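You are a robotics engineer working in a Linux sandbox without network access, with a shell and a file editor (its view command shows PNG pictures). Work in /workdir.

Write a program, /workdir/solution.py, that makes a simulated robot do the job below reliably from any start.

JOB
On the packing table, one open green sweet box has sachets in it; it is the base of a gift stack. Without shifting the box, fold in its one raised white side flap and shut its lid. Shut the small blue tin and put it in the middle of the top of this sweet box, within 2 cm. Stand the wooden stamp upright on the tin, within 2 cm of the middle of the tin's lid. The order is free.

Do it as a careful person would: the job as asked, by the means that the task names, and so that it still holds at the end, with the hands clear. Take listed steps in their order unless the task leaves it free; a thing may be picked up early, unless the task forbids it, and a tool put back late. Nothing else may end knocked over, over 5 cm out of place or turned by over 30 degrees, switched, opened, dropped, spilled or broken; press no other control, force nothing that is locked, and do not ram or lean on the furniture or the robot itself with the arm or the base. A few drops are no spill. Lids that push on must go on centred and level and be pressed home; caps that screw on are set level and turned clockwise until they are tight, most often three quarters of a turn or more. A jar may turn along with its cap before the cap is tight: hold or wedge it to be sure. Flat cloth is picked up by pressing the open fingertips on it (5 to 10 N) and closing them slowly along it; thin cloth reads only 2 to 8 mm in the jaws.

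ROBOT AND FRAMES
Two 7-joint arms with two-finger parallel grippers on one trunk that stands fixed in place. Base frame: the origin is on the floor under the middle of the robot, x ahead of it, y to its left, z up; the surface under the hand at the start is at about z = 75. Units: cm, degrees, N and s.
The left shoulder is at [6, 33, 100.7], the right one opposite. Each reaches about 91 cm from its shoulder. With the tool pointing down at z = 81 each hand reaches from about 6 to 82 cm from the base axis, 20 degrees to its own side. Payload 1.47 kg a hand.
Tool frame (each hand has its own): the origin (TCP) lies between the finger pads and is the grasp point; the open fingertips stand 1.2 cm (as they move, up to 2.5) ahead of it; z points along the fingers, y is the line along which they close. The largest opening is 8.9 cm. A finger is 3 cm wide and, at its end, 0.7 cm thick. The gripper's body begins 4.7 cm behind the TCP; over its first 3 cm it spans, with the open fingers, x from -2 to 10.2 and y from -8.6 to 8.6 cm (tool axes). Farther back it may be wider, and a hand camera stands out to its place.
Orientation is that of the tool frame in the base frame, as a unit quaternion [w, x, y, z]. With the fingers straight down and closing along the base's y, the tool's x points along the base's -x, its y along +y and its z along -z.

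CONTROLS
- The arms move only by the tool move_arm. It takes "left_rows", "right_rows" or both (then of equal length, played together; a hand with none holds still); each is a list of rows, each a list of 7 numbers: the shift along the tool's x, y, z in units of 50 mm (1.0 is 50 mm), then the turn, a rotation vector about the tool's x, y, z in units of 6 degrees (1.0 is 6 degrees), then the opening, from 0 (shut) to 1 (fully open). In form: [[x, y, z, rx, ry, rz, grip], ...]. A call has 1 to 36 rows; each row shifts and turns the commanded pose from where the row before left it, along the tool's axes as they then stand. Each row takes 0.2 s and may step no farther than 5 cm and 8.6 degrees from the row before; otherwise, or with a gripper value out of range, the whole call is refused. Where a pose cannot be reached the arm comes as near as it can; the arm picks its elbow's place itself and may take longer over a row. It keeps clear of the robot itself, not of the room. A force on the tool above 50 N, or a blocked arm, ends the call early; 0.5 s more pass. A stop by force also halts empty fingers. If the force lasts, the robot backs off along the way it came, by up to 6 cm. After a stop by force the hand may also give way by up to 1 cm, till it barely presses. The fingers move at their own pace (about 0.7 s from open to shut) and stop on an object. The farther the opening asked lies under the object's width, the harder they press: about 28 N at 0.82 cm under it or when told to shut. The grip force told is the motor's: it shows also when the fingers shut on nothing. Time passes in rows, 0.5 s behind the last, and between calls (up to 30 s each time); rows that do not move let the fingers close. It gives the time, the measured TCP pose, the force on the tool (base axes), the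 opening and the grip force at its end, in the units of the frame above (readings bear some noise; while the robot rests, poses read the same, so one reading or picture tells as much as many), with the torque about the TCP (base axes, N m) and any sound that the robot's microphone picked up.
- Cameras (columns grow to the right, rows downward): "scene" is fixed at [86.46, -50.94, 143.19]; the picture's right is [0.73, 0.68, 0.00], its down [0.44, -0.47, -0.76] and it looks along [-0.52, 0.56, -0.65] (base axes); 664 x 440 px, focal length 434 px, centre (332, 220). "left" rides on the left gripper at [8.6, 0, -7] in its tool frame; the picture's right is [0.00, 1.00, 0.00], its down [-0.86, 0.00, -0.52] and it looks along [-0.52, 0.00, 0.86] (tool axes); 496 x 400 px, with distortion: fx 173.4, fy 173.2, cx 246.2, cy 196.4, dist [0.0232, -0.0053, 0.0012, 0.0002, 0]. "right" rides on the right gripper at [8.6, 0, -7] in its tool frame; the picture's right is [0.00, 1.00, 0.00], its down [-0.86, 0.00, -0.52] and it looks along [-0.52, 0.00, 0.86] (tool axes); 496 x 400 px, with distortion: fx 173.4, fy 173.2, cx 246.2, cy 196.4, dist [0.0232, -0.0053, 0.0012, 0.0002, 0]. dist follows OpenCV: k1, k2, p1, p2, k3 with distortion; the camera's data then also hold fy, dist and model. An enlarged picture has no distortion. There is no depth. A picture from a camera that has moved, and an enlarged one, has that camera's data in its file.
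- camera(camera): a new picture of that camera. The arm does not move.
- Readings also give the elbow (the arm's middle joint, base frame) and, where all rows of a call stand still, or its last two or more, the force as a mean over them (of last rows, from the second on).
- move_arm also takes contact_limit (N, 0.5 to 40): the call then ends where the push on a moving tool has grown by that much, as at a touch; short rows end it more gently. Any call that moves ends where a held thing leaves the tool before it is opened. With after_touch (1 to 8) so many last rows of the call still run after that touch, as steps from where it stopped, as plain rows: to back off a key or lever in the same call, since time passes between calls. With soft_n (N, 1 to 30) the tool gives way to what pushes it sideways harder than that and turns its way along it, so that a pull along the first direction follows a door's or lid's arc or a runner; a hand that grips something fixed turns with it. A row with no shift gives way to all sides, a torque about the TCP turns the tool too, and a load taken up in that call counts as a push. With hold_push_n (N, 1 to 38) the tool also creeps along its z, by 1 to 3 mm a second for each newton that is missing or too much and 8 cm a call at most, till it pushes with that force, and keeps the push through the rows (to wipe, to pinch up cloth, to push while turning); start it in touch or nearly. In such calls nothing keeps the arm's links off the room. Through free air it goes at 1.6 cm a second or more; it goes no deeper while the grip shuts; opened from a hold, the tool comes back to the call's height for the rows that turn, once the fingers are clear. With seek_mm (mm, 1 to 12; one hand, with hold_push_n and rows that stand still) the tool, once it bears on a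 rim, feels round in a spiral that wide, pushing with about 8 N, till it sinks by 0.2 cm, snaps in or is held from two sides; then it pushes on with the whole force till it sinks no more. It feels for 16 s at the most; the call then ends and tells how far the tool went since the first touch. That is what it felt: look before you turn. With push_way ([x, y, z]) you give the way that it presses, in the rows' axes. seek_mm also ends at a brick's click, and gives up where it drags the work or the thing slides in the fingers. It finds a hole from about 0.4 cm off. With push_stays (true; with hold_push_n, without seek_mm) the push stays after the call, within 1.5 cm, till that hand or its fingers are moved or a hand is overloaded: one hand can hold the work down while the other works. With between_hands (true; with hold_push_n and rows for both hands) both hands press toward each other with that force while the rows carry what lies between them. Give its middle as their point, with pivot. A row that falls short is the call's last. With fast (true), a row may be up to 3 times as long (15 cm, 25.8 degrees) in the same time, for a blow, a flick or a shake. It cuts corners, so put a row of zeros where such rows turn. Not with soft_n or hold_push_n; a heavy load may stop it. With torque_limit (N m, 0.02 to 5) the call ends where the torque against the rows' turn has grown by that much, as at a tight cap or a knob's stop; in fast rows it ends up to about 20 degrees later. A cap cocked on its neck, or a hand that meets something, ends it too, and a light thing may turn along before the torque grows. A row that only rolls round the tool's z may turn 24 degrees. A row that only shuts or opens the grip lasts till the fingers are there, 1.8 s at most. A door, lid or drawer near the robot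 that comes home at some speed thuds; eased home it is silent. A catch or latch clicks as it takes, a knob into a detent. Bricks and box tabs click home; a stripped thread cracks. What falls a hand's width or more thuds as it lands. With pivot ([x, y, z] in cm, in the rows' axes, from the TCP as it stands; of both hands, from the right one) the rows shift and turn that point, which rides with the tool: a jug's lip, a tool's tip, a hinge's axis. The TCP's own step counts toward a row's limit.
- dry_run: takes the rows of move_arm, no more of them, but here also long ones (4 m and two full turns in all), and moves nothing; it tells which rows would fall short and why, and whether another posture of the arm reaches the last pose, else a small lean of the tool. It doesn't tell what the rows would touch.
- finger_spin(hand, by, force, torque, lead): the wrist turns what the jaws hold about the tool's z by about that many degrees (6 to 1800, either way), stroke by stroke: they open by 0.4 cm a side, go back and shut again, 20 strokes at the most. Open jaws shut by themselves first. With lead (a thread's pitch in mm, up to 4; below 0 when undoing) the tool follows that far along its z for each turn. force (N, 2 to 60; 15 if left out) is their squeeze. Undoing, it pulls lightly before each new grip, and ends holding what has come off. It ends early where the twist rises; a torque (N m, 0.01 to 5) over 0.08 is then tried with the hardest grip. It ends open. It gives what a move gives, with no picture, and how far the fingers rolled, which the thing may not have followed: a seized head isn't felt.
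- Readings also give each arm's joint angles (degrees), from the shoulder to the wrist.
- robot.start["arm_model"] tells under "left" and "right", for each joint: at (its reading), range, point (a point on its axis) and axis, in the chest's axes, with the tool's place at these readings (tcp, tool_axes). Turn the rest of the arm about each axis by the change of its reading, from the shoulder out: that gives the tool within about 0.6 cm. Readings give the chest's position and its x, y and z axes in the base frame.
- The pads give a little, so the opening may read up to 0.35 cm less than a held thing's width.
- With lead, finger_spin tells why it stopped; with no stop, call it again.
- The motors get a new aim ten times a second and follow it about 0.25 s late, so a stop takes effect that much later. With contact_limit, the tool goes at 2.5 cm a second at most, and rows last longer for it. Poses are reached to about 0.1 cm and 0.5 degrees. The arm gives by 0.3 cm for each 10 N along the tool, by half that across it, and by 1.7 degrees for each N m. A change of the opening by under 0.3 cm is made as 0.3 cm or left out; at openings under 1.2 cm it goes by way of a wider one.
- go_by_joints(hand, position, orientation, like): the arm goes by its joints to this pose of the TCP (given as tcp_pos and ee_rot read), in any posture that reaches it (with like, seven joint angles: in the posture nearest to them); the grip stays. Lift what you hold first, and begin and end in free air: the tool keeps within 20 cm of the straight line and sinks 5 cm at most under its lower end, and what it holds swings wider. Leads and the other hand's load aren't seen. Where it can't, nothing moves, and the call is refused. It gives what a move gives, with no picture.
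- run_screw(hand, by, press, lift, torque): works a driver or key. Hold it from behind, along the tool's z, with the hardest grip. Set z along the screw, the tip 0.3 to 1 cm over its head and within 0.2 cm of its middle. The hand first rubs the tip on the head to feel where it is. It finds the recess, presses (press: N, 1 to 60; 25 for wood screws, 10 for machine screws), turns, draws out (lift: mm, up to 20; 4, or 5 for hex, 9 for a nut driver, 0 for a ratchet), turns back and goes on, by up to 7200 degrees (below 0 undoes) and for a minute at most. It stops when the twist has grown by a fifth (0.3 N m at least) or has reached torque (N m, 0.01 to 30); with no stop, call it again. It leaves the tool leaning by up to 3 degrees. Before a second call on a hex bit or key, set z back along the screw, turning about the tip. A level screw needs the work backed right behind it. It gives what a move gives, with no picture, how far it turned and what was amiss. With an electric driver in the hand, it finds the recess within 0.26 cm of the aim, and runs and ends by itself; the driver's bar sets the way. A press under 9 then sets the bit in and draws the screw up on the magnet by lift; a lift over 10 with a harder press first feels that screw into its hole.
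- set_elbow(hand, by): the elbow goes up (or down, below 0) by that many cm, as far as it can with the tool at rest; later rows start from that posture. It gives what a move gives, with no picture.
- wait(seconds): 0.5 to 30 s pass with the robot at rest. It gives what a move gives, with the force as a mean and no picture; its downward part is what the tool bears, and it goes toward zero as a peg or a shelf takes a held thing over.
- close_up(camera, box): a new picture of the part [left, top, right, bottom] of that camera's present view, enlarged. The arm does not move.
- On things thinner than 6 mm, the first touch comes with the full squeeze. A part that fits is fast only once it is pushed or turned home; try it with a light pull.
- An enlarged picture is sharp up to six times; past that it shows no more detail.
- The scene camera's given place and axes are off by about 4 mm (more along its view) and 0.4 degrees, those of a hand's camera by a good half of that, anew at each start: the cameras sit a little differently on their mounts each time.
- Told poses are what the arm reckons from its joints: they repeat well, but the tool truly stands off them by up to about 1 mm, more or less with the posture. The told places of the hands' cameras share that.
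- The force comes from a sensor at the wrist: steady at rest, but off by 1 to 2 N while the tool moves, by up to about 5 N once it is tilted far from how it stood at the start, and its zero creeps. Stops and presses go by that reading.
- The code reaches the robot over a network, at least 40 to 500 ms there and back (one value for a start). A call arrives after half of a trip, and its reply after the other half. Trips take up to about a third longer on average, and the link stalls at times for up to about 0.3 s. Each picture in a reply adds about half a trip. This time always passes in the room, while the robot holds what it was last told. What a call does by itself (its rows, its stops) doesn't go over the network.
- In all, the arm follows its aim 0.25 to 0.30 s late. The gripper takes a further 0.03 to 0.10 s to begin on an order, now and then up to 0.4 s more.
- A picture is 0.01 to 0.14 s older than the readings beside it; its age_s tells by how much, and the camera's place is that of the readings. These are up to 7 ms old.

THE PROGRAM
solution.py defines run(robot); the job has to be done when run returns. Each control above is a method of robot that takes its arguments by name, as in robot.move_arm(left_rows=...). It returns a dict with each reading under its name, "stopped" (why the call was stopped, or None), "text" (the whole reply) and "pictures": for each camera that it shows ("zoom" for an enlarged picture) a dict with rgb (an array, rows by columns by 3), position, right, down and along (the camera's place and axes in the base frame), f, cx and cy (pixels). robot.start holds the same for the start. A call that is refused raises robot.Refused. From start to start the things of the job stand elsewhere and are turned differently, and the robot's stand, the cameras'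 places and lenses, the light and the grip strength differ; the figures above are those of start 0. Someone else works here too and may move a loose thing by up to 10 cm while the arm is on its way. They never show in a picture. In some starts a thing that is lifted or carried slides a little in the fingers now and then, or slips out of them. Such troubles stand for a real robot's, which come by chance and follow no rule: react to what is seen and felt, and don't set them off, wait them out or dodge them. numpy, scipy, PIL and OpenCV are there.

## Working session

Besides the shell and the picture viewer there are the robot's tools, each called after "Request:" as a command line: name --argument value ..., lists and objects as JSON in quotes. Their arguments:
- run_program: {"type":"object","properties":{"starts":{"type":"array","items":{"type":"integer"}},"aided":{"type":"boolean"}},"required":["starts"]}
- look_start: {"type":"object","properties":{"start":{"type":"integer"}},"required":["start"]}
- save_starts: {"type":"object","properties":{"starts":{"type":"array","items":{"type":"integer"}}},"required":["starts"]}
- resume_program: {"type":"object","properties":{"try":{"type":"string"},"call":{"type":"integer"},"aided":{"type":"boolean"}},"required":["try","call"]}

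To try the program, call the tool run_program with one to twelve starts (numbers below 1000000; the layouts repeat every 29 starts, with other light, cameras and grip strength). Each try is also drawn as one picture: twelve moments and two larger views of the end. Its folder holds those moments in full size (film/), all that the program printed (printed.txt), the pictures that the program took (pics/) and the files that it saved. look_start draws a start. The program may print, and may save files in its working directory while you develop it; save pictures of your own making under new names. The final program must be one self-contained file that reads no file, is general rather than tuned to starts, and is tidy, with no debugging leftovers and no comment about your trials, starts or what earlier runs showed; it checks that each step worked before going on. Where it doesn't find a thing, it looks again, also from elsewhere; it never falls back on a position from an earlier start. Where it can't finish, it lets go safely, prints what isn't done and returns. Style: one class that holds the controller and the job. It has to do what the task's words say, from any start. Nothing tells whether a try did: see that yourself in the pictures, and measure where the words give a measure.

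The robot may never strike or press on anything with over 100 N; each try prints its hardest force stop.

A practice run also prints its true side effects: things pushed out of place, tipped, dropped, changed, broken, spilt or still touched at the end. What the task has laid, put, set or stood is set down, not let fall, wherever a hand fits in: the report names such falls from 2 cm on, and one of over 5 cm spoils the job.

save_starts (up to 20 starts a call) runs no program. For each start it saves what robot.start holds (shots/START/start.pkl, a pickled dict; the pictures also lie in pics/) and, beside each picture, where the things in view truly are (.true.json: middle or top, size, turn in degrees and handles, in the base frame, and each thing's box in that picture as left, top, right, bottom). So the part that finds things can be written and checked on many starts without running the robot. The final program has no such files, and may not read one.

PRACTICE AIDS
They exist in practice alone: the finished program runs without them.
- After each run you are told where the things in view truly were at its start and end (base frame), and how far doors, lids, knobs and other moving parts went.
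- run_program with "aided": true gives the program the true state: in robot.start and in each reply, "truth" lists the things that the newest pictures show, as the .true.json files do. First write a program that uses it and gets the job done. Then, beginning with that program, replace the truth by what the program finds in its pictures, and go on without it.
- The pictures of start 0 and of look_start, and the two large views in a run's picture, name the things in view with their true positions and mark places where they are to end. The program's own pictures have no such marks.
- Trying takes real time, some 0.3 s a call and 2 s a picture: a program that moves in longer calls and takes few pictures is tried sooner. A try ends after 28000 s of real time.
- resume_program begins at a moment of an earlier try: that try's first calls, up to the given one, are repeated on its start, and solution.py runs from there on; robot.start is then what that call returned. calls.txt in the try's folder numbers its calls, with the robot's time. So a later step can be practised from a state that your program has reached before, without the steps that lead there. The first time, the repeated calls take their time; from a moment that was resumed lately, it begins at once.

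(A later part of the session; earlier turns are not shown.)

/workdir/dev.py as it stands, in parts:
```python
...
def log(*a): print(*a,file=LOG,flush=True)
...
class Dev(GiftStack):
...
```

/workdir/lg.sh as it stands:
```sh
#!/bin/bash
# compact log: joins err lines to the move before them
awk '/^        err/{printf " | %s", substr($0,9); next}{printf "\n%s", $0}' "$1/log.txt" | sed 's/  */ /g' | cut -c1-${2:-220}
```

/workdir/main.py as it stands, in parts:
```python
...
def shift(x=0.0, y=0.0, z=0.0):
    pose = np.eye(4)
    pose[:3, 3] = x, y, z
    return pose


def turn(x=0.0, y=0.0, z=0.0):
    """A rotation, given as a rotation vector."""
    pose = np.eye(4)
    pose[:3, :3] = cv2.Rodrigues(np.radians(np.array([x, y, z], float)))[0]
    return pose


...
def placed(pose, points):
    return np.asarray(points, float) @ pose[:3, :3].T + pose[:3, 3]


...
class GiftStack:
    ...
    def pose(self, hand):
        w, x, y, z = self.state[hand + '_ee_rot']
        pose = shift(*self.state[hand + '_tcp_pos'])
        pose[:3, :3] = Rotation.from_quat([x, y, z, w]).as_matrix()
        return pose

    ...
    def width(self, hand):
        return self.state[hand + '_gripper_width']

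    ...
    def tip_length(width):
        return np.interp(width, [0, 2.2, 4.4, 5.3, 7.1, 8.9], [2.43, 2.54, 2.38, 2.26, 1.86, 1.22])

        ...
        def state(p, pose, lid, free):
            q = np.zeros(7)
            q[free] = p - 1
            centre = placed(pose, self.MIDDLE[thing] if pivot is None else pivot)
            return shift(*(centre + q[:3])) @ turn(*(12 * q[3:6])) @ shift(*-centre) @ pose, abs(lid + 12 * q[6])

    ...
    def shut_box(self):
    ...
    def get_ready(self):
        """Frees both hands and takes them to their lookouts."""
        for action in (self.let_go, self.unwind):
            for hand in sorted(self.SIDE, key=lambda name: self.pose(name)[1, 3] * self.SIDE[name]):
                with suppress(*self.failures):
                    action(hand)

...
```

View /workdir/runs/025_start1019/film.png

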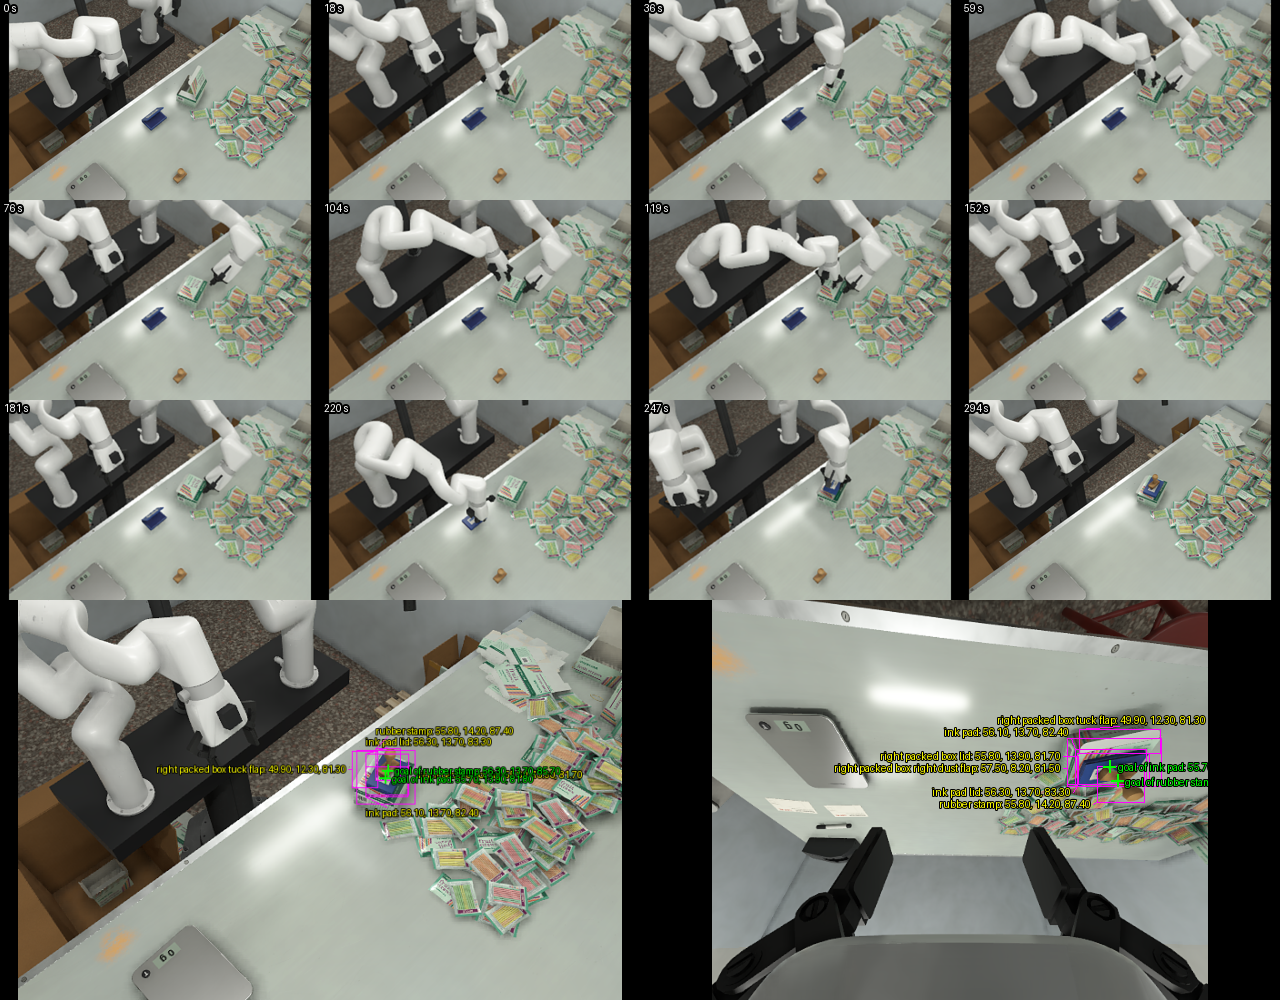

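```bash
cd /workdir; cat dev.py; ls runs/025_start1019/pics | head -100; sed -n 1,90p runs/025_start1019/calls.txt | cut -c1-200
```

```text
# ======================= practice wrapper =======================
import pickle, time, traceback
LOG=open('log.txt','w')
def log(*a): print(*a,file=LOG,flush=True)
NAMES={'ink pad':'tin','rubber stamp':'stamp','packed sweet box':'box','right packed box lid':'lid','right packed box tuck flap':'tuck','right packed box right dust flap':'flap','ink pad lid':'tinlid'}
class Spy:
    def __init__(s,robot):
        s.r=robot; s.start=robot.start; s.Refused=robot.Refused; s.truth={}; s.prev={}; s.shots=[]; s.n=0; s.note(robot.start); s.tag=''
    def note(s,rep):
        for t in rep.get('truth') or []: s.truth[t['name']]=t
        now={NAMES[n]:(t['now'] if 'now' in t else (*t['centre'],t['yaw'],t['tilt'])) for n,t in s.truth.items() if n in NAMES}
        ch={k:v for k,v in now.items() if s.prev.get(k)!=v}; s.prev=now
        return ' '.join(f'{k}={v}'.replace(' ','') for k,v in ch.items())
    def __getattr__(s,name):
        def call(**kw):
            rep=getattr(s.r,name)(**kw); s.n+=1; ch=s.note(rep)
            extra=' '.join(l for l in rep['text'].split('\n') if not l.startswith(('t:','left_','right_','chest','stopped')) and 'joints allow' not in l)
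            if name=='move_arm':
                h='left' if 'left_rows' in kw else 'right'; st=rep['stopped'] or ''
                log(s.n,h[0],rep['t'],rep[h+'_tcp_pos'],'F',rep[h+'_ft_force'],'w',rep[h+'_gripper_width'],'q %.0f %.0f %.0f..%.0f'%tuple(np.array(rep[h+'_joint angles'])[[0,1,2,6]]),'TOUCH' if 'as much as' in st else st[:90],extra[:150],ch)
            elif name=='dry_run': log(s.n,'dry',list(kw)[0][0],rep['text'][:170].replace('\n',' '))
            elif rep.get('pictures'):
                for k,p in rep['pictures'].items():
                    s.shots.append(dict(n=s.n,tag=f'{s.n} {s.tag}',cam=kw['camera'],pic=dict(p,rgb=cv2.imencode('.png',p['rgb'])[1]),truth=dict(s.truth)))
                if ch: log(s.n,'  pic',ch)
            else: log(s.n,name,rep.get('left_joint angles'),rep.get('right_joint angles'),extra[:150],ch)
            return rep
        return call
    def true(s,thing):
        t=s.truth.get({'tin':'ink pad','stamp':'rubber stamp','box':'packed sweet box'}[thing])
        return None if t is None else np.array(t['centre'])
class Dev(GiftStack):
    def say(s,what,thing,f):
        if not f: return log(s.robot.n,'   ',what,thing,None)
        c=s.robot.true(thing); m=placed(f['pose'],(0,0,dict(tin=.7,stamp=3.9,box=3.3)[thing]))
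        log(s.robot.n,'   ',what,thing,m.round(1),'yaw %.0f tilt %.0f lid %.1f q %.2f'%(heading(f['pose'][:3,0]),tilt(f['pose']),f['lid'],f['quality']),'flap %.0f'%f['flap'] if 'flap' in f else '','' if c is None else 'err %.2f'%norm(m-c))
    def measure(s,camera,thing,*a):
        s.robot.tag=thing; f=super().measure(camera,thing,*a); s.say(camera,thing,f); return f
    def measure_box(s,camera,*a):
        s.robot.tag='box'; f=super().measure_box(camera,*a); s.say(camera,'box',f); return f
    def fit_thing(s,view,thing,starts,*a):
        f=super().fit_thing(view,thing,starts,*a)
        if s.held: s.say('inhand',thing,f)
        elif f['quality']<=.8: s.say('weak%d'%len(starts),thing,f)
        return f
    def tongue_shows(s,box):
        r=super().tongue_shows(box); log('    tongue_shows',r); return r
    def move(s,hand,*poses,**k):
        r=super().move(hand,*poses,**k)
        if poses and ERR: log('        err',(s.pose(hand)-poses[-1])[:3,3].round(2),swing(poses[-1],s.pose(hand)).round(1))
        return r
    def check_hold(s,hand,thing,hold):
        s.robot.tag='hold'; h=super().check_hold(hand,thing,hold)
        if h is not hold: log('    SLID',(inv(hold)@h)[:3,3].round(2),swing(hold,h).round(0))
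        return h
    def plan(s,thing,goal):
        t=time.process_time(); hand,hold,end=r=super().plan(thing,goal); g=s.seen[thing]['pose']@hold; e=end@hold
        log('    plan',hand,'grasp yaw %.0f tilt %.0f release yaw %.0f tilt %.0f cpu %.1f'%(heading(g[:3,1])-90,180-tilt(g),heading(e[:3,1])-90,180-tilt(e),time.process_time()-t)); return r
for _n in ('fold_flap','lower_lid','tuck_tongue','shut_tin','transfer','carry','let_go','unwind','take_stock','search_box'):
    def _w(n):
        def f(s,*a,**k):
            log('==',n,*[x for x in a if isinstance(x,(str,float))])
            try: return getattr(GiftStack,n)(s,*a,**k)
            except Exception as e: log('!! ',e); raise
        return f
    setattr(Dev,_n,_w(_n))
ERR=False
JOB=lambda d:d.run()
def run(robot):
    spy=Spy(robot)
    try: JOB(Dev(spy))
    except Exception: log(traceback.format_exc()); raise
    finally: pickle.dump(spy.shots,open('shots.pkl','wb'))
000_left.json
000_left.png
000_right.json
000_right.png
000_scene.json
000_scene.png
003_right.json
003_right.png
004_zoom.json
004_zoom.png
005_right.json
005_right.png
006_zoom.json
006_zoom.png
007_left.json
007_left.png
008_zoom.json
008_zoom.png
011_zoom.json
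011_zoom.png
018_zoom.json
018_zoom.png
026_zoom.json
026_zoom.png
052_zoom.json
052_zoom.png
076_zoom.json
076_zoom.png
099_zoom.json
099_zoom.png
101_zoom.json
101_zoom.png
102_zoom.json
102_zoom.png
103_zoom.json
103_zoom.png
108_zoom.json
108_zoom.png
115_zoom.json
115_zoom.png
116_zoom.json
116_zoom.png
117_zoom.json
117_zoom.png
120_zoom.json
120_zoom.png
124_zoom.json
124_zoom.png
126_zoom.json
126_zoom.png
130_zoom.json
130_zoom.png
133_zoom.json
133_zoom.png
138_zoom.json
138_zoom.png
139_zoom.json
139_zoom.png
140_zoom.json
140_zoom.png
145_zoom.json
145_zoom.png
147_zoom.json
147_zoom.png
151_zoom.json
151_zoom.png
154_zoom.json
154_zoom.png
159_zoom.json
159_zoom.png
160_zoom.json
160_zoom.png
1 1.4 s go_by_joints
2 3.3 s go_by_joints
3 3.4 s camera
4 3.5 s close_up
5 3.9 s camera
6 4.0 s close_up
7 4.8 s camera
8 6.4 s close_up
9 9.1 s move_arm
10 9.2 s close_up
11 11.9 s move_arm
12 17.9 s move_arm
13 19.5 s move_arm
14 21.4 s move_arm
15 21.5 s close_up
16 24.1 s move_arm
17 28.5 s move_arm
18 36.3 s move_arm
19 37.3 s move_arm
20 39.4 s move_arm
21 39.5 s close_up
22 44.4 s move_arm
23 46.0 s move_arm
24 49.7 s move_arm
25 50.7 s move_arm
26 53.4 s move_arm
27 58.8 s move_arm
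28 64.9 s move_arm
29 67.9 s move_arm
30 69.3 s move_arm
31 70.6 s move_arm
32 74.2 s move_arm
33 75.8 s move_arm
34 79.4 s move_arm
35 80.5 s move_arm
36 88.3 s move_arm
37 89.9 s move_arm
38 90.9 s move_arm
39 93.0 s move_arm
40 93.1 s close_up
41 98.1 s move_arm
42 99.7 s move_arm
43 103.2 s move_arm
44 104.2 s move_arm
45 106.8 s move_arm
46 112.5 s move_arm
47 119.3 s move_arm
48 122.4 s move_arm
49 123.8 s move_arm
50 125.2 s move_arm
51 128.9 s move_arm
52 130.4 s move_arm
53 134.2 s move_arm
54 135.2 s move_arm
55 143.2 s move_arm
56 144.3 s move_arm
57 146.4 s move_arm
58 146.5 s close_up
59 151.5 s move_arm
60 153.2 s move_arm
61 156.9 s move_arm
62 158.2 s move_arm
63 160.8 s move_arm
64 166.3 s move_arm
65 171.3 s move_arm
66 174.4 s move_arm
67 175.8 s move_arm
68 177.0 s move_arm
69 180.7 s move_arm
70 182.1 s move_arm
71 185.8 s move_arm
72 187.0 s move_arm
73 194.8 s move_arm
74 195.8 s move_arm
75 197.9 s move_arm
76 198.0 s close_up
77 201.3 s move_arm
78 201.4 s close_up
79 201.6 s close_up
80 201.7 s close_up
81 204.9 s move_arm
82 205.0 s dry_run
83 208.9 s move_arm
84 208.9 s close_up
85 212.3 s move_arm
86 215.5 s move_arm
87 220.4 s move_arm
88 221.2 s move_arm
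89 222.5 s move_arm
90 222.5 s close_up
```

```bash
cd /workdir && cat > job_box.py <<'E'

def JOB(d):
    d.get_ready(); d.shut_box(); print(d.box_shut, d.tongue_in)
_mv=Dev.move
def _move(s,hand,*poses,**k):
    if getattr(s,'fine',False) and hand=='right' and k.get('step',9)<0.3:
        for p in poses:
            r=_mv(s,hand,p,**k); s.robot.camera(camera='right')
            b=s.robot.truth.get('packed sweet box'); B=shift(*b['centre'][:2],75)@turn(z=b['yaw']+90)
            log('      pad edge in true box frame',placed(inv(B)@s.pose('right'),(0,-s.width('right')/2,s.tip_length(s.width('right')))).round(2),'left',placed(inv(B)@s.pose('left'),(0,.5,2.43)).round(2), 'FL',s.state['left_ft_force'])
            if r: return r
        return False
    return _mv(s,hand,*poses,**k)
_tt=Dev.tuck_tongue
def _tuck(s,*a):
    s.fine=FINE
    try: return _tt(s,*a)
    finally: s.fine=False
Dev.move=_move; Dev.tuck_tongue=_tuck
FINE=True
E
cat main.py dev.py job_box.py > solution.py
```

```text
(no output)
```

Request:
run_program --starts '[1019]' --aided true

```text
start 1019: the program ran to its end; ended at 102 s after 48 calls; force stops 0; side effects: none; picture: runs/026_start1019/film.png
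truly, at the start (base frame, cm): right packed box right dust flap middle [57.1, 8.0, 82.2], turned to 29.9 degrees (shut 0.0, open 150.0); right packed box lid middle [58.4, 14.7, 86.5], turned to 66.0 degrees (shut 0.0, open 115.0); ink pad lid middle [50.0, -10.9, 79.3], turned to 49.9 degrees (shut 0.0, open 135.0); ink pad middle [51.3, -11.0, 75.7], turned 85.0 degrees; right packed box top top [58.4, 14.7, 86.6], turned -75.0 degrees; rubber stamp middle [79.8, -25.0, 78.9], turned -95.0 degrees; right packed box tuck flap middle [55.5, 13.9, 91.7], turned to 62.1 degrees (shut 10.0, open 80.0); right packed box left dust flap middle [54.0, 19.7, 81.5], turned to -0.0 degrees (shut 0.0, open 150.0); sweet sachet middle [55.5, 14.1, 77.8], turned 15.0 degrees; packed sweet box middle [55.3, 13.9, 78.3], turned -75.0 degrees; sweet sachet middle [55.5, 14.1, 77.2], turned 15.0 degrees; sweet sachet middle [55.5, 14.1, 76.6], turned 15.0 degrees
truly, at the end (base frame, cm): right packed box right dust flap middle [57.2, 8.1, 81.5], turned to -0.0 degrees (shut 0.0, open 150.0); right packed box lid middle [55.5, 13.8, 81.6], turned to -0.0 degrees (shut 0.0, open 115.0); ink pad lid middle [50.0, -10.9, 79.3], turned to 49.9 degrees (shut 0.0, open 135.0); ink pad middle [51.3, -11.0, 75.7], turned 85.0 degrees; right packed box top top [55.4, 13.8, 81.7], turned -76.0 degrees; rubber stamp middle [79.8, -25.0, 78.9], turned -95.0 degrees; right packed box left dust flap middle [54.2, 19.6, 81.5], turned to -0.0 degrees (shut 0.0, open 150.0); right packed box tuck flap middle [50.5, 12.5, 80.7], turned to 9.9 degrees (shut 10.0, open 80.0); sweet sachet middle [55.7, 14.0, 77.8], turned 15.0 degrees; packed sweet box middle [55.4, 13.8, 78.3], turned -76.0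 degrees; sweet sachet middle [55.7, 14.0, 77.2], turned 15.0 degrees; sweet sachet middle [66.3, 7.3, 75.3], turned 143.0 degrees
truly, parts that move: right packed box right dust flap turns from 0 (shut) to 150 (open) degrees: 29.9 at the start, -0 to 29.9 on the way, -0 at the end; right packed box lid turns from 0 (shut) to 115 (open) degrees: 66 at the start, -0 to 66 on the way, -0 at the end; ink pad lid turns from 0 (shut) to 135 (open) degrees: 49.9 at the start, 49.9 to 49.9 on the way, 49.9 at the end; right packed box tuck flap turns from 10 (shut) to 80 (open) degrees: 62.1 at the start, -1.1 to 72.7 on the way, 9.9 at the end; right packed box left dust flap turns from 0 (shut) to 150 (open) degrees: -0 at the start, -0 to -0 on the way, -0 at the end
True True
```

```bash
cd /workdir && bash lg.sh runs/026_start1019 230
```

```text
== let_go left
== let_go right
== unwind left
1 go_by_joints [35.1, -37.7, -6.9, 137.0, -15.3, 63.5, -146.2] [89.7, -39.7, -49.9, 117.8, -29.4, 90.3, -132.6] 
== unwind right
2 go_by_joints [35.1, -37.8, -6.9, 137.1, -15.3, 63.4, -146.2] [35.0, -37.6, -6.8, 137.0, -15.4, 63.5, -146.2] 
== search_box
4 left box [55.5 13.8 78.3] yaw 15 tilt 0 lid 65.7 q 0.85 flap 30 err 0.18
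5 l 7.5 [50.67, 12.63, 101.97] F [-0.3, 0.2, 0.0] w 8.87 q 32 -8 -2..-126 
6 left box [55.6 13.9 78.3] yaw 15 tilt 0 lid 65.6 q 0.89 flap 30 err 0.29
== fold_flap
7 l 10.3 [54.7, 7.86, 86.76] F [-0.1, -0.1, 0.0] w 0.0 q 31 13 1..-93 
8 l 16.4 [54.62, 7.77, 84.38] F [-0.3, 0.4, 0.5] w 0.0 q 31 16 -0..-89 TOUCH heard: thud flap=-0.0 box=(55.3,13.8,78.3,-75.0,0)
9 l 17.8 [48.41, 6.32, 93.94] F [-0.4, 0.5, 0.2] w 0.0 q 33 -2 6..-99 
10 l 19.6 [50.71, 12.67, 101.98] F [-0.2, -0.1, -0.3] w 0.0 q 30 -8 -0..-127 
11 left box [55.6 13.9 78.3] yaw 15 tilt 0 lid 65.6 q 0.89 flap 0 err 0.31
== lower_lid 65.62201602461687
12 l 22.4 [60.28, 15.11, 92.56] F [-0.1, 0.0, 0.1] w 0.0 q 22 21 -4..-148 
13 l 27.0 [54.35, 13.58, 86.56] F [0.0, -0.4, 0.0] w 0.0 q 24 16 -2..-144 lid=17.4
14 l 34.6 [54.05, 13.52, 84.17] F [0.3, 0.0, 1.3] w 0.0 q 24 18 -2..-144 TOUCH lid=0.6 tuck=72.7
15 l 35.8 [53.99, 13.55, 88.09] F [-0.1, 0.0, -0.2] w 0.0 q 24 14 -2..-144 lid=1.0 tuck=62.2
16 l 37.8 [50.82, 12.57, 102.07] F [-0.2, 0.1, -0.2] w 0.0 q 27 -8 3..-127 
17 left box [55.6 14. 78.3] yaw 14 tilt 0 lid -0.5 q 0.71 flap 0 err 0.32
 tongue_shows True
== tuck_tongue 4.9
18 l 43.0 [63.27, 17.13, 83.07] F [-0.2, -0.5, 0.4] w 0.0 q 8 47 -5..-90 
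19 l 44.6 [62.08, 16.81, 83.1] F [0.0, -0.3, 0.4] w 0.0 q 8 44 -5..-90 
20 r 48.3 [49.45, 12.4, 94.12] F [-0.2, 0.1, 0.2] w 5.28 q 39 19 12..-34 
21 r 49.3 [49.8, 12.49, 87.22] F [-0.3, 0.2, 0.8] w 5.28 q 40 26 10..-28 
22 r 51.9 [49.93, 12.6, 83.42] F [-0.3, 0.1, 0.0] w 5.28 q 41 30 8..-25 
23 r 54.8 [51.4, 12.8, 83.54] F [-1.2, -0.1, -0.1] w 5.31 q 40 31 8..-27 lid=5.0 tuck=32.8 box=(55.8,13.9,78.3,-75.0,0)
 pad edge in true box frame [-5.99 0.09 5.37] left [5.38 0.4 6.29] FL [0.8, -0.2, 0.2]
25 r 57.8 [52.26, 13.13, 84.73] F [-1.0, -0.1, 0.1] w 5.31 q 34 35 16..-41 lid=13.8 tuck=19.4 box=(55.8,14.0,78.3,-76.0,0)
 pad edge in true box frame [-5.63 0. 6.87] left [5.36 0.39 6.29] FL [1.1, 0.2, 0.3]
27 r 59.5 [52.95, 13.33, 84.81] F [-1.7, -0.6, 0.0] w 5.31 q 34 36 16..-42 heard: thud lid=15.2 tuck=-1.1
 pad edge in true box frame [-4.92 0.02 6.95] left [5.38 0.4 6.29] FL [1.5, 0.5, 0.0]
29 r 63.3 [53.29, 13.44, 84.45] F [-2.5, -1.1, 1.8] w 5.31 q 32 42 18..-48 lid=11.5
30 pic tuck=-1.0
 pad edge in true box frame [-4.96 0.07 6.91] left [5.39 0.4 6.29] FL [2.2, 0.4, -0.6]
31 r 65.4 [53.33, 13.4, 84.29] F [-2.5, -1.2, 2.4] w 5.37 q 32 44 19..-49 lid=8.8 tuck=2.0
32 pic lid=8.7 tuck=2.1
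 pad edge in true box frame [-5.04 0.01 6.84] left [5.38 0.38 6.28] FL [2.3, 0.1, -0.4]
33 r 68.1 [52.96, 13.23, 84.23] F [0.4, 0.6, 2.2] w 5.37 q 32 44 19..-50 lid=7.3 tuck=5.0 box=(55.5,13.8,78.3,-76.0,0)
34 pic lid=7.2 tuck=5.1
 pad edge in true box frame [-5.14 0.05 6.82] left [5.67 0.51 6.29] FL [0.0, -0.2, 0.2]
35 r 71.2 [52.2, 13.19, 84.7] F [-0.1, -0.1, 0.0] w 5.28 q 34 36 16..-42 lid=6.7 tuck=5.3 box=(55.4,13.8,78.3,-76.0,0)
 pad edge in true box frame [-5.29 0.18 6.88] left [5.78 0.49 6.29] FL [0.1, -0.3, 0.3]
37 r 72.7 [50.88, 12.7, 85.87] F [-0.1, 0.0, -0.1] w 5.28 q 34 32 16..-41 
38 r 74.0 [49.79, 12.53, 93.85] F [-0.3, 0.2, -0.1] w 5.28 q 33 25 19..-43 
39 r 77.8 [39.83, -19.91, 108.07] F [-0.3, -0.2, 0.3] w 8.87 q 25 -38 1..-151 
40 l 80.0 [64.59, 17.52, 90.76] F [-0.1, -0.4, 0.2] w 0.0 q 6 45 -4..-84 
== lower_lid
41 l 84.5 [54.66, 13.77, 87.88] F [0.2, 0.0, -0.1] w 0.0 q 19 16 2..-144 
42 l 85.7 [54.5, 13.63, 86.63] F [0.0, -0.2, -0.1] w 0.0 q 20 16 2..-143 
43 l 93.6 [54.05, 13.51, 84.11] F [0.0, 0.0, 2.8] w 0.0 q 19 18 3..-143 heard: thud lid=-0.0 tuck=9.9
44 l 95.2 [54.07, 13.5, 84.11] F [0.6, -0.5, 1.2] w 0.0 q 19 18 3..-143 TOUCH 
45 l 96.4 [54.0, 13.6, 88.14] F [0.1, -0.4, 0.1] w 0.0 q 19 15 3..-143 
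46 l 98.4 [50.69, 12.71, 102.0] F [0.1, 0.1, -0.2] w 0.0 q 23 -8 6..-128 
47 left box [55.8 13.9 78.3] yaw 14 tilt 0 lid -0.9 q 0.67 flap 0 err 0.39
 tongue_shows False
 tongue_shows False
48 l 101.9 [40.01, 20.01, 107.95] F [-0.1, 0.0, -0.2] w 8.87 q 27 -37 -1..-151 
```

```bash
cd /workdir && cat > job_peek.py <<'E'

def JOB(s):
    s.robot.camera(camera='right'); s.robot.camera(camera='left'); s.robot.camera(camera='scene')
    b=s.robot.truth.get('packed sweet box'); B=shift(*b['centre'][:2],75)@turn(z=b['yaw']+90)
    print(s.robot.prev)
    print('pad edge',placed(inv(B)@s.pose('right'),(0,-s.width('right')/2,s.tip_length(s.width('right')))).round(2),'left',placed(inv(B)@s.pose('left'),(0,.5,2.43)).round(2),'FR',s.state['right_ft_force'], 'FL',s.state['left_ft_force'])
E
cat main.py dev.py job_peek.py > solution.py
```

```text
(no output)
```

Request:
resume_program --try "025_start1019" --call 27 --aided true

```text
start 1019: the program ran to its end; ended at 59 s after 3 calls; force stops 0; side effects: none; picture: runs/027_start1019/film.png
truly, at the start (base frame, cm): right packed box right dust flap middle [57.1, 8.0, 82.2], turned to 29.9 degrees (shut 0.0, open 150.0); right packed box lid middle [58.4, 14.7, 86.5], turned to 66.0 degrees (shut 0.0, open 115.0); ink pad lid middle [50.0, -10.9, 79.3], turned to 49.9 degrees (shut 0.0, open 135.0); ink pad middle [51.3, -11.0, 75.7], turned 85.0 degrees; right packed box top top [58.4, 14.7, 86.6], turned -75.0 degrees; rubber stamp middle [79.8, -25.0, 78.9], turned -95.0 degrees; right packed box tuck flap middle [55.5, 13.9, 91.7], turned to 62.1 degrees (shut 10.0, open 80.0); right packed box left dust flap middle [54.0, 19.7, 81.5], turned to -0.0 degrees (shut 0.0, open 150.0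); sweet sachet middle [55.5, 14.1, 77.8], turned 15.0 degrees; packed sweet box middle [55.3, 13.9, 78.3], turned -75.0 degrees; sweet sachet middle [55.5, 14.1, 77.2], turned 15.0 degrees; sweet sachet middle [55.5, 14.1, 76.6], turned 15.0 degrees
truly, at the end (base frame, cm): right packed box lid middle [55.8, 14.0, 81.8], turned to 1.2 degrees (shut 0.0, open 115.0); ink pad lid middle [50.0, -10.9, 79.3], turned to 49.9 degrees (shut 0.0, open 135.0); ink pad middle [51.3, -11.0, 75.7], turned 85.0 degrees; right packed box top top [55.8, 14.0, 81.8], turned -75.0 degrees; rubber stamp middle [79.8, -25.0, 78.9], turned -95.0 degrees; right packed box tuck flap middle [50.1, 12.5, 81.2], turned to 58.7 degrees (shut 10.0, open 80.0); right packed box left dust flap middle [54.5, 19.8, 81.5], turned to -0.0 degrees (shut 0.0, open 150.0); packed sweet box middle [55.8, 14.0, 78.3], turned -75.0 degrees; sweet sachet middle [72.5, 18.2, 75.8], turned -56.0 degrees; sweet sachet middle [66.3, 7.3, 75.3], turned 143.0 degrees; sweet sachet middle [74.0, 13.8, 76.1], turned -46.0 degrees; sweet sachet middle [76.7, 17.7, 76.8], turned -100.0 degrees; sweet sachet middle [74.6, 23.2, 75.3], turned 94.0 degrees; sweet sachet middle [75.2, 24.5, 76.5], turned -143.0 degrees; sweet sachet middle [74.7, 27.0, 77.1], turned -72.0 degrees; sweet sachet middle [75.7, 26.5, 77.6], turned -77.0 degrees
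truly, parts that move: right packed box right dust flap turns from 0 (shut) to 150 (open) degrees: 29.9 at the start, -0 to 29.9 on the way, -0 at the end; right packed box lid turns from 0 (shut) to 115 (open) degrees: 66 at the start, 0.6 to 66 on the way, 1.2 at the end; ink pad lid turns from 0 (shut) to 135 (open) degrees: 49.9 at the start, 49.9 to 49.9 on the way, 49.9 at the end; right packed box tuck flap turns from 10 (shut) to 80 (open) degrees: 62.1 at the start, 58.7 to 72.3 on the way, 58.7 at the end; right packed box left dust flap turns from 0 (shut) to 150 (open) degrees: -0 at the start, -0 to -0 on the way, -0 at the end
{'flap': -0.0, 'lid': 1.2, 'tinlid': 49.9, 'tin': (51.3, -11.0, 75.7, 85.0, 0), 'stamp': (79.8, -25.0, 78.9, -95.0, 0), 'tuck': 58.7, 'box': (55.8, 14.0, 78.3, -75.0, 0)}
pad edge [-5.04 -0.02  6.91] left [5.37 0.39 6.24] FR [-0.3, 0.2, 0.0] FL [-0.1, -0.2, 0.5]
```

Request:
resume_program --try "025_start1019" --call 28 --aided true

```text
start 1019: the program ran to its end; ended at 65 s after 3 calls; force stops 0; side effects: none; picture: runs/028_start1019/film.png
truly, at the start (base frame, cm): right packed box right dust flap middle [57.1, 8.0, 82.2], turned to 29.9 degrees (shut 0.0, open 150.0); right packed box lid middle [58.4, 14.7, 86.5], turned to 66.0 degrees (shut 0.0, open 115.0); ink pad lid middle [50.0, -10.9, 79.3], turned to 49.9 degrees (shut 0.0, open 135.0); ink pad middle [51.3, -11.0, 75.7], turned 85.0 degrees; right packed box top top [58.4, 14.7, 86.6], turned -75.0 degrees; rubber stamp middle [79.8, -25.0, 78.9], turned -95.0 degrees; right packed box tuck flap middle [55.5, 13.9, 91.7], turned to 62.1 degrees (shut 10.0, open 80.0); right packed box left dust flap middle [54.0, 19.7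, 81.5], turned to -0.0 degrees (shut 0.0, open 150.0); sweet sachet middle [55.5, 14.1, 77.8], turned 15.0 degrees; packed sweet box middle [55.3, 13.9, 78.3], turned -75.0 degrees; sweet sachet middle [55.5, 14.1, 77.2], turned 15.0 degrees; sweet sachet middle [55.5, 14.1, 76.6], turned 15.0 degrees
truly, at the end (base frame, cm): right packed box lid middle [55.8, 14.0, 81.7], turned to 0.9 degrees (shut 0.0, open 115.0); ink pad lid middle [50.0, -10.9, 79.3], turned to 49.9 degrees (shut 0.0, open 135.0); ink pad middle [51.3, -11.0, 75.7], turned 85.0 degrees; right packed box top top [55.7, 14.0, 81.8], turned -75.0 degrees; rubber stamp middle [79.8, -25.0, 78.9], turned -95.0 degrees; right packed box tuck flap middle [50.0, 12.5, 81.2], turned to 64.2 degrees (shut 10.0, open 80.0); right packed box left dust flap middle [54.4, 19.8, 81.5], turned to -0.0 degrees (shut 0.0, open 150.0); packed sweet box middle [55.7, 14.0, 78.3], turned -75.0 degrees; sweet sachet middle [72.5, 18.2, 75.8], turned -56.0 degrees; sweet sachet middle [66.3, 7.3, 75.3], turned 143.0 degrees; sweet sachet middle [74.0, 13.8, 76.1], turned -46.0 degrees; sweet sachet middle [76.7, 17.7, 76.8], turned -100.0 degrees; sweet sachet middle [74.6, 23.2, 75.3], turned 94.0 degrees; sweet sachet middle [75.2, 24.5, 76.5], turned -143.0 degrees; sweet sachet middle [74.7, 27.0, 77.1], turned -72.0 degrees; sweet sachet middle [75.7, 26.5, 77.6], turned -77.0 degrees
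truly, parts that move: right packed box right dust flap turns from 0 (shut) to 150 (open) degrees: 29.9 at the start, 29.9 to 29.9 on the way, 29.9 at the end; right packed box lid turns from 0 (shut) to 115 (open) degrees: 66 at the start, 0.9 to 66 on the way, 0.9 at the end; ink pad lid turns from 0 (shut) to 135 (open) degrees: 49.9 at the start, 49.9 to 49.9 on the way, 49.9 at the end; right packed box tuck flap turns from 10 (shut) to 80 (open) degrees: 62.1 at the start, 58.7 to 64.2 on the way, 64.2 at the end; right packed box left dust flap turns from 0 (shut) to 150 (open) degrees: -0 at the start, -0 to -0 on the way, -0 at the end
{'lid': 0.9, 'tinlid': 49.9, 'tin': (51.3, -11.0, 75.7, 85.0, 0), 'stamp': (79.8, -25.0, 78.9, -95.0, 0), 'tuck': 64.2, 'box': (55.7, 14.0, 78.3, -75.0, 0)}
pad edge [-5.3  -0.05  6.8 ] left [5.47 0.36 6.24] FR [-0.1, 0.0, -0.1] FL [0.3, -0.2, 0.4]
```

Request:
resume_program --try "025_start1019" --call 26 --aided true

```text
start 1019: the program ran to its end; ended at 54 s after 3 calls; force stops 0; side effects: none; picture: runs/029_start1019/film.png
truly, at the start (base frame, cm): right packed box right dust flap middle [57.1, 8.0, 82.2], turned to 29.9 degrees (shut 0.0, open 150.0); right packed box lid middle [58.4, 14.7, 86.5], turned to 66.0 degrees (shut 0.0, open 115.0); ink pad lid middle [50.0, -10.9, 79.3], turned to 49.9 degrees (shut 0.0, open 135.0); ink pad middle [51.3, -11.0, 75.7], turned 85.0 degrees; right packed box top top [58.4, 14.7, 86.6], turned -75.0 degrees; rubber stamp middle [79.8, -25.0, 78.9], turned -95.0 degrees; right packed box tuck flap middle [55.5, 13.9, 91.7], turned to 62.1 degrees (shut 10.0, open 80.0); right packed box left dust flap middle [54.0, 19.7, 81.5], turned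 to -0.0 degrees (shut 0.0, open 150.0); sweet sachet middle [55.5, 14.1, 77.8], turned 15.0 degrees; packed sweet box middle [55.3, 13.9, 78.3], turned -75.0 degrees; sweet sachet middle [55.5, 14.1, 77.2], turned 15.0 degrees; sweet sachet middle [55.5, 14.1, 76.6], turned 15.0 degrees
truly, at the end (base frame, cm): right packed box lid middle [55.3, 13.9, 81.7], turned to 1.0 degrees (shut 0.0, open 115.0); ink pad lid middle [50.0, -10.9, 79.3], turned to 49.9 degrees (shut 0.0, open 135.0); ink pad middle [51.3, -11.0, 75.7], turned 85.0 degrees; right packed box top top [55.3, 13.8, 81.8], turned -75.0 degrees; rubber stamp middle [79.8, -25.0, 78.9], turned -95.0 degrees; right packed box tuck flap middle [49.6, 12.3, 81.2], turned to 62.6 degrees (shut 10.0, open 80.0); packed sweet box middle [55.3, 13.8, 78.3], turned -75.0 degrees; right packed box left dust flap middle [54.0, 19.7, 81.5], turned to -0.0 degrees (shut 0.0, open 150.0); sweet sachet middle [72.5, 18.2, 75.8], turned -56.0 degrees; sweet sachet middle [66.3, 7.3, 75.3], turned 143.0 degrees; sweet sachet middle [74.0, 13.8, 76.1], turned -46.0 degrees; sweet sachet middle [76.7, 17.7, 76.8], turned -100.0 degrees; sweet sachet middle [74.6, 23.2, 75.3], turned 94.0 degrees; sweet sachet middle [75.2, 24.5, 76.5], turned -143.0 degrees; sweet sachet middle [74.7, 27.0, 77.1], turned -72.0 degrees; sweet sachet middle [75.7, 26.5, 77.6], turned -77.0 degrees
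truly, parts that move: right packed box right dust flap turns from 0 (shut) to 150 (open) degrees: 29.9 at the start, -0 to 29.9 on the way, -0 at the end; right packed box lid turns from 0 (shut) to 115 (open) degrees: 66 at the start, 0.6 to 66 on the way, 1 at the end; ink pad lid turns from 0 (shut) to 135 (open) degrees: 49.9 at the start, 49.9 to 49.9 on the way, 49.9 at the end; right packed box tuck flap turns from 10 (shut) to 80 (open) degrees: 62.1 at the start, 62.1 to 72.3 on the way, 62.6 at the end; right packed box left dust flap turns from 0 (shut) to 150 (open) degrees: -0 at the start, -0 to -0 on the way, -0 at the end
{'flap': -0.0, 'lid': 1.0, 'tinlid': 49.9, 'tin': (51.3, -11.0, 75.7, 85.0, 0), 'stamp': (79.8, -25.0, 78.9, -95.0, 0), 'tuck': 62.6, 'box': (55.3, 13.8, 78.3, -75.0, 0)}
pad edge [-6.77  0.02  5.39] left [5.91 0.45 6.24] FR [-0.2, 0.0, 0.2] FL [-0.3, -0.3, 0.5]
```

Request:
resume_program --try "025_start1019" --call 46 --aided true

```text
start 1019: the program ran to its end; ended at 113 s after 3 calls; force stops 0; side effects: box is still touched; box lid is still touched; picture: runs/030_start1019/film.png
truly, at the start (base frame, cm): right packed box right dust flap middle [57.1, 8.0, 82.2], turned to 29.9 degrees (shut 0.0, open 150.0); right packed box lid middle [58.4, 14.7, 86.5], turned to 66.0 degrees (shut 0.0, open 115.0); ink pad lid middle [50.0, -10.9, 79.3], turned to 49.9 degrees (shut 0.0, open 135.0); ink pad middle [51.3, -11.0, 75.7], turned 85.0 degrees; right packed box top top [58.4, 14.7, 86.6], turned -75.0 degrees; rubber stamp middle [79.8, -25.0, 78.9], turned -95.0 degrees; right packed box tuck flap middle [55.5, 13.9, 91.7], turned to 62.1 degrees (shut 10.0, open 80.0); right packed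 box left dust flap middle [54.0, 19.7, 81.5], turned to -0.0 degrees (shut 0.0, open 150.0); sweet sachet middle [55.5, 14.1, 77.8], turned 15.0 degrees; packed sweet box middle [55.3, 13.9, 78.3], turned -75.0 degrees; sweet sachet middle [55.5, 14.1, 77.2], turned 15.0 degrees; sweet sachet middle [55.5, 14.1, 76.6], turned 15.0 degrees
truly, at the end (base frame, cm): right packed box right dust flap middle [57.7, 8.5, 81.5], turned to -0.0 degrees (shut 0.0, open 150.0); right packed box lid middle [55.9, 14.1, 81.8], turned to 1.9 degrees (shut 0.0, open 115.0); ink pad lid middle [50.0, -10.9, 79.3], turned to 49.9 degrees (shut 0.0, open 135.0); ink pad middle [51.3, -11.0, 75.7], turned 85.0 degrees; right packed box top top [55.9, 14.1, 81.9], turned -74.0 degrees; rubber stamp middle [79.8, -25.0, 78.9], turned -95.0 degrees; right packed box tuck flap middle [50.2, 12.5, 81.4], turned to 62.2 degrees (shut 10.0, open 80.0); right packed box left dust flap middle [54.6, 19.9, 81.5], turned to -0.0 degrees (shut 0.0, open 150.0); packed sweet box middle [55.9, 14.1, 78.3], turned -74.0 degrees; sweet sachet middle [72.5, 18.2, 75.8], turned -56.0 degrees; sweet sachet middle [66.3, 7.3, 75.3], turned 143.0 degrees; sweet sachet middle [74.0, 13.8, 76.1], turned -46.0 degrees; sweet sachet middle [74.6, 23.2, 75.3], turned 94.0 degrees; sweet sachet middle [76.7, 17.7, 76.8], turned -100.0 degrees; sweet sachet middle [75.2, 24.5, 76.5], turned -143.0 degrees; sweet sachet middle [74.7, 27.0, 77.1], turned -72.0 degrees
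truly, parts that move: right packed box right dust flap turns from 0 (shut) to 150 (open) degrees: 29.9 at the start, -0 to 29.9 on the way, -0 at the end; right packed box lid turns from 0 (shut) to 115 (open) degrees: 66 at the start, 0.3 to 66 on the way, 1.9 at the end; ink pad lid turns from 0 (shut) to 135 (open) degrees: 49.9 at the start, 49.9 to 49.9 on the way, 49.9 at the end; right packed box tuck flap turns from 10 (shut) to 80 (open) degrees: 62.1 at the start, 58.7 to 78.2 on the way, 62.2 at the end; right packed box left dust flap turns from 0 (shut) to 150 (open) degrees: -0 at the start, -0 to -0 on the way, -0 at the end
{'lid': 1.9, 'tinlid': 49.9, 'tin': (51.3, -11.0, 75.7, 85.0, 0), 'stamp': (79.8, -25.0, 78.9, -95.0, 0), 'tuck': 62.2, 'box': (55.9, 14.1, 78.3, -74.0, 0), 'flap': -0.0}
pad edge [-5.2   0.14  6.84] left [5.36 0.32 6.37] FR [-3.9, -1.4, 0.3] FL [3.6, 0.6, -0.4]
```

Request:
resume_program --try "025_start1019" --call 47 --aided true

```text
start 1019: the program ran to its end; ended at 120 s after 3 calls; force stops 0; side effects: box is still touched; box lid is still touched; picture: runs/031_start1019/film.png
truly, at the start (base frame, cm): right packed box right dust flap middle [57.1, 8.0, 82.2], turned to 29.9 degrees (shut 0.0, open 150.0); right packed box lid middle [58.4, 14.7, 86.5], turned to 66.0 degrees (shut 0.0, open 115.0); ink pad lid middle [50.0, -10.9, 79.3], turned to 49.9 degrees (shut 0.0, open 135.0); ink pad middle [51.3, -11.0, 75.7], turned 85.0 degrees; right packed box top top [58.4, 14.7, 86.6], turned -75.0 degrees; rubber stamp middle [79.8, -25.0, 78.9], turned -95.0 degrees; right packed box tuck flap middle [55.5, 13.9, 91.7], turned to 62.1 degrees (shut 10.0, open 80.0); right packed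 box left dust flap middle [54.0, 19.7, 81.5], turned to -0.0 degrees (shut 0.0, open 150.0); sweet sachet middle [55.5, 14.1, 77.8], turned 15.0 degrees; packed sweet box middle [55.3, 13.9, 78.3], turned -75.0 degrees; sweet sachet middle [55.5, 14.1, 77.2], turned 15.0 degrees; sweet sachet middle [55.5, 14.1, 76.6], turned 15.0 degrees
truly, at the end (base frame, cm): right packed box right dust flap middle [57.7, 8.3, 81.5], turned to -0.0 degrees (shut 0.0, open 150.0); right packed box lid middle [55.8, 14.0, 81.9], turned to 2.5 degrees (shut 0.0, open 115.0); ink pad lid middle [50.0, -10.9, 79.3], turned to 49.9 degrees (shut 0.0, open 135.0); ink pad middle [51.3, -11.0, 75.7], turned 85.0 degrees; right packed box top top [55.7, 13.9, 81.9], turned -74.0 degrees; rubber stamp middle [79.8, -25.0, 78.9], turned -95.0 degrees; right packed box tuck flap middle [50.0, 12.3, 81.5], turned to 62.2 degrees (shut 10.0, open 80.0); right packed box left dust flap middle [54.3, 19.7, 81.5], turned to -0.0 degrees (shut 0.0, open 150.0); packed sweet box middle [55.7, 13.9, 78.3], turned -74.0 degrees; sweet sachet middle [72.5, 18.2, 75.8], turned -56.0 degrees; sweet sachet middle [66.3, 7.3, 75.3], turned 143.0 degrees; sweet sachet middle [74.0, 13.8, 76.1], turned -46.0 degrees; sweet sachet middle [76.7, 17.7, 76.8], turned -100.0 degrees; sweet sachet middle [74.6, 23.2, 75.3], turned 94.0 degrees; sweet sachet middle [75.2, 24.5, 76.5], turned -143.0 degrees; sweet sachet middle [74.7, 27.0, 77.1], turned -72.0 degrees
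truly, parts that move: right packed box right dust flap turns from 0 (shut) to 150 (open) degrees: 29.9 at the start, -0 to 29.9 on the way, -0 at the end; right packed box lid turns from 0 (shut) to 115 (open) degrees: 66 at the start, 1.9 to 66 on the way, 2.5 at the end; ink pad lid turns from 0 (shut) to 135 (open) degrees: 49.9 at the start, 49.9 to 49.9 on the way, 49.9 at the end; right packed box tuck flap turns from 10 (shut) to 80 (open) degrees: 62.1 at the start, 62.1 to 62.2 on the way, 62.2 at the end; right packed box left dust flap turns from 0 (shut) to 150 (open) degrees: -0 at the start, -0 to -0 on the way, -0 at the end
{'lid': 2.5, 'tinlid': 49.9, 'tin': (51.3, -11.0, 75.7, 85.0, 0), 'stamp': (79.8, -25.0, 78.9, -95.0, 0), 'tuck': 62.2, 'box': (55.7, 13.9, 78.3, -74.0, 0), 'flap': -0.0}
pad edge [-5.16  0.07  6.96] left [5.42 0.38 6.32] FR [-1.6, -0.2, 0.0] FL [1.7, 0.0, 0.0]
```

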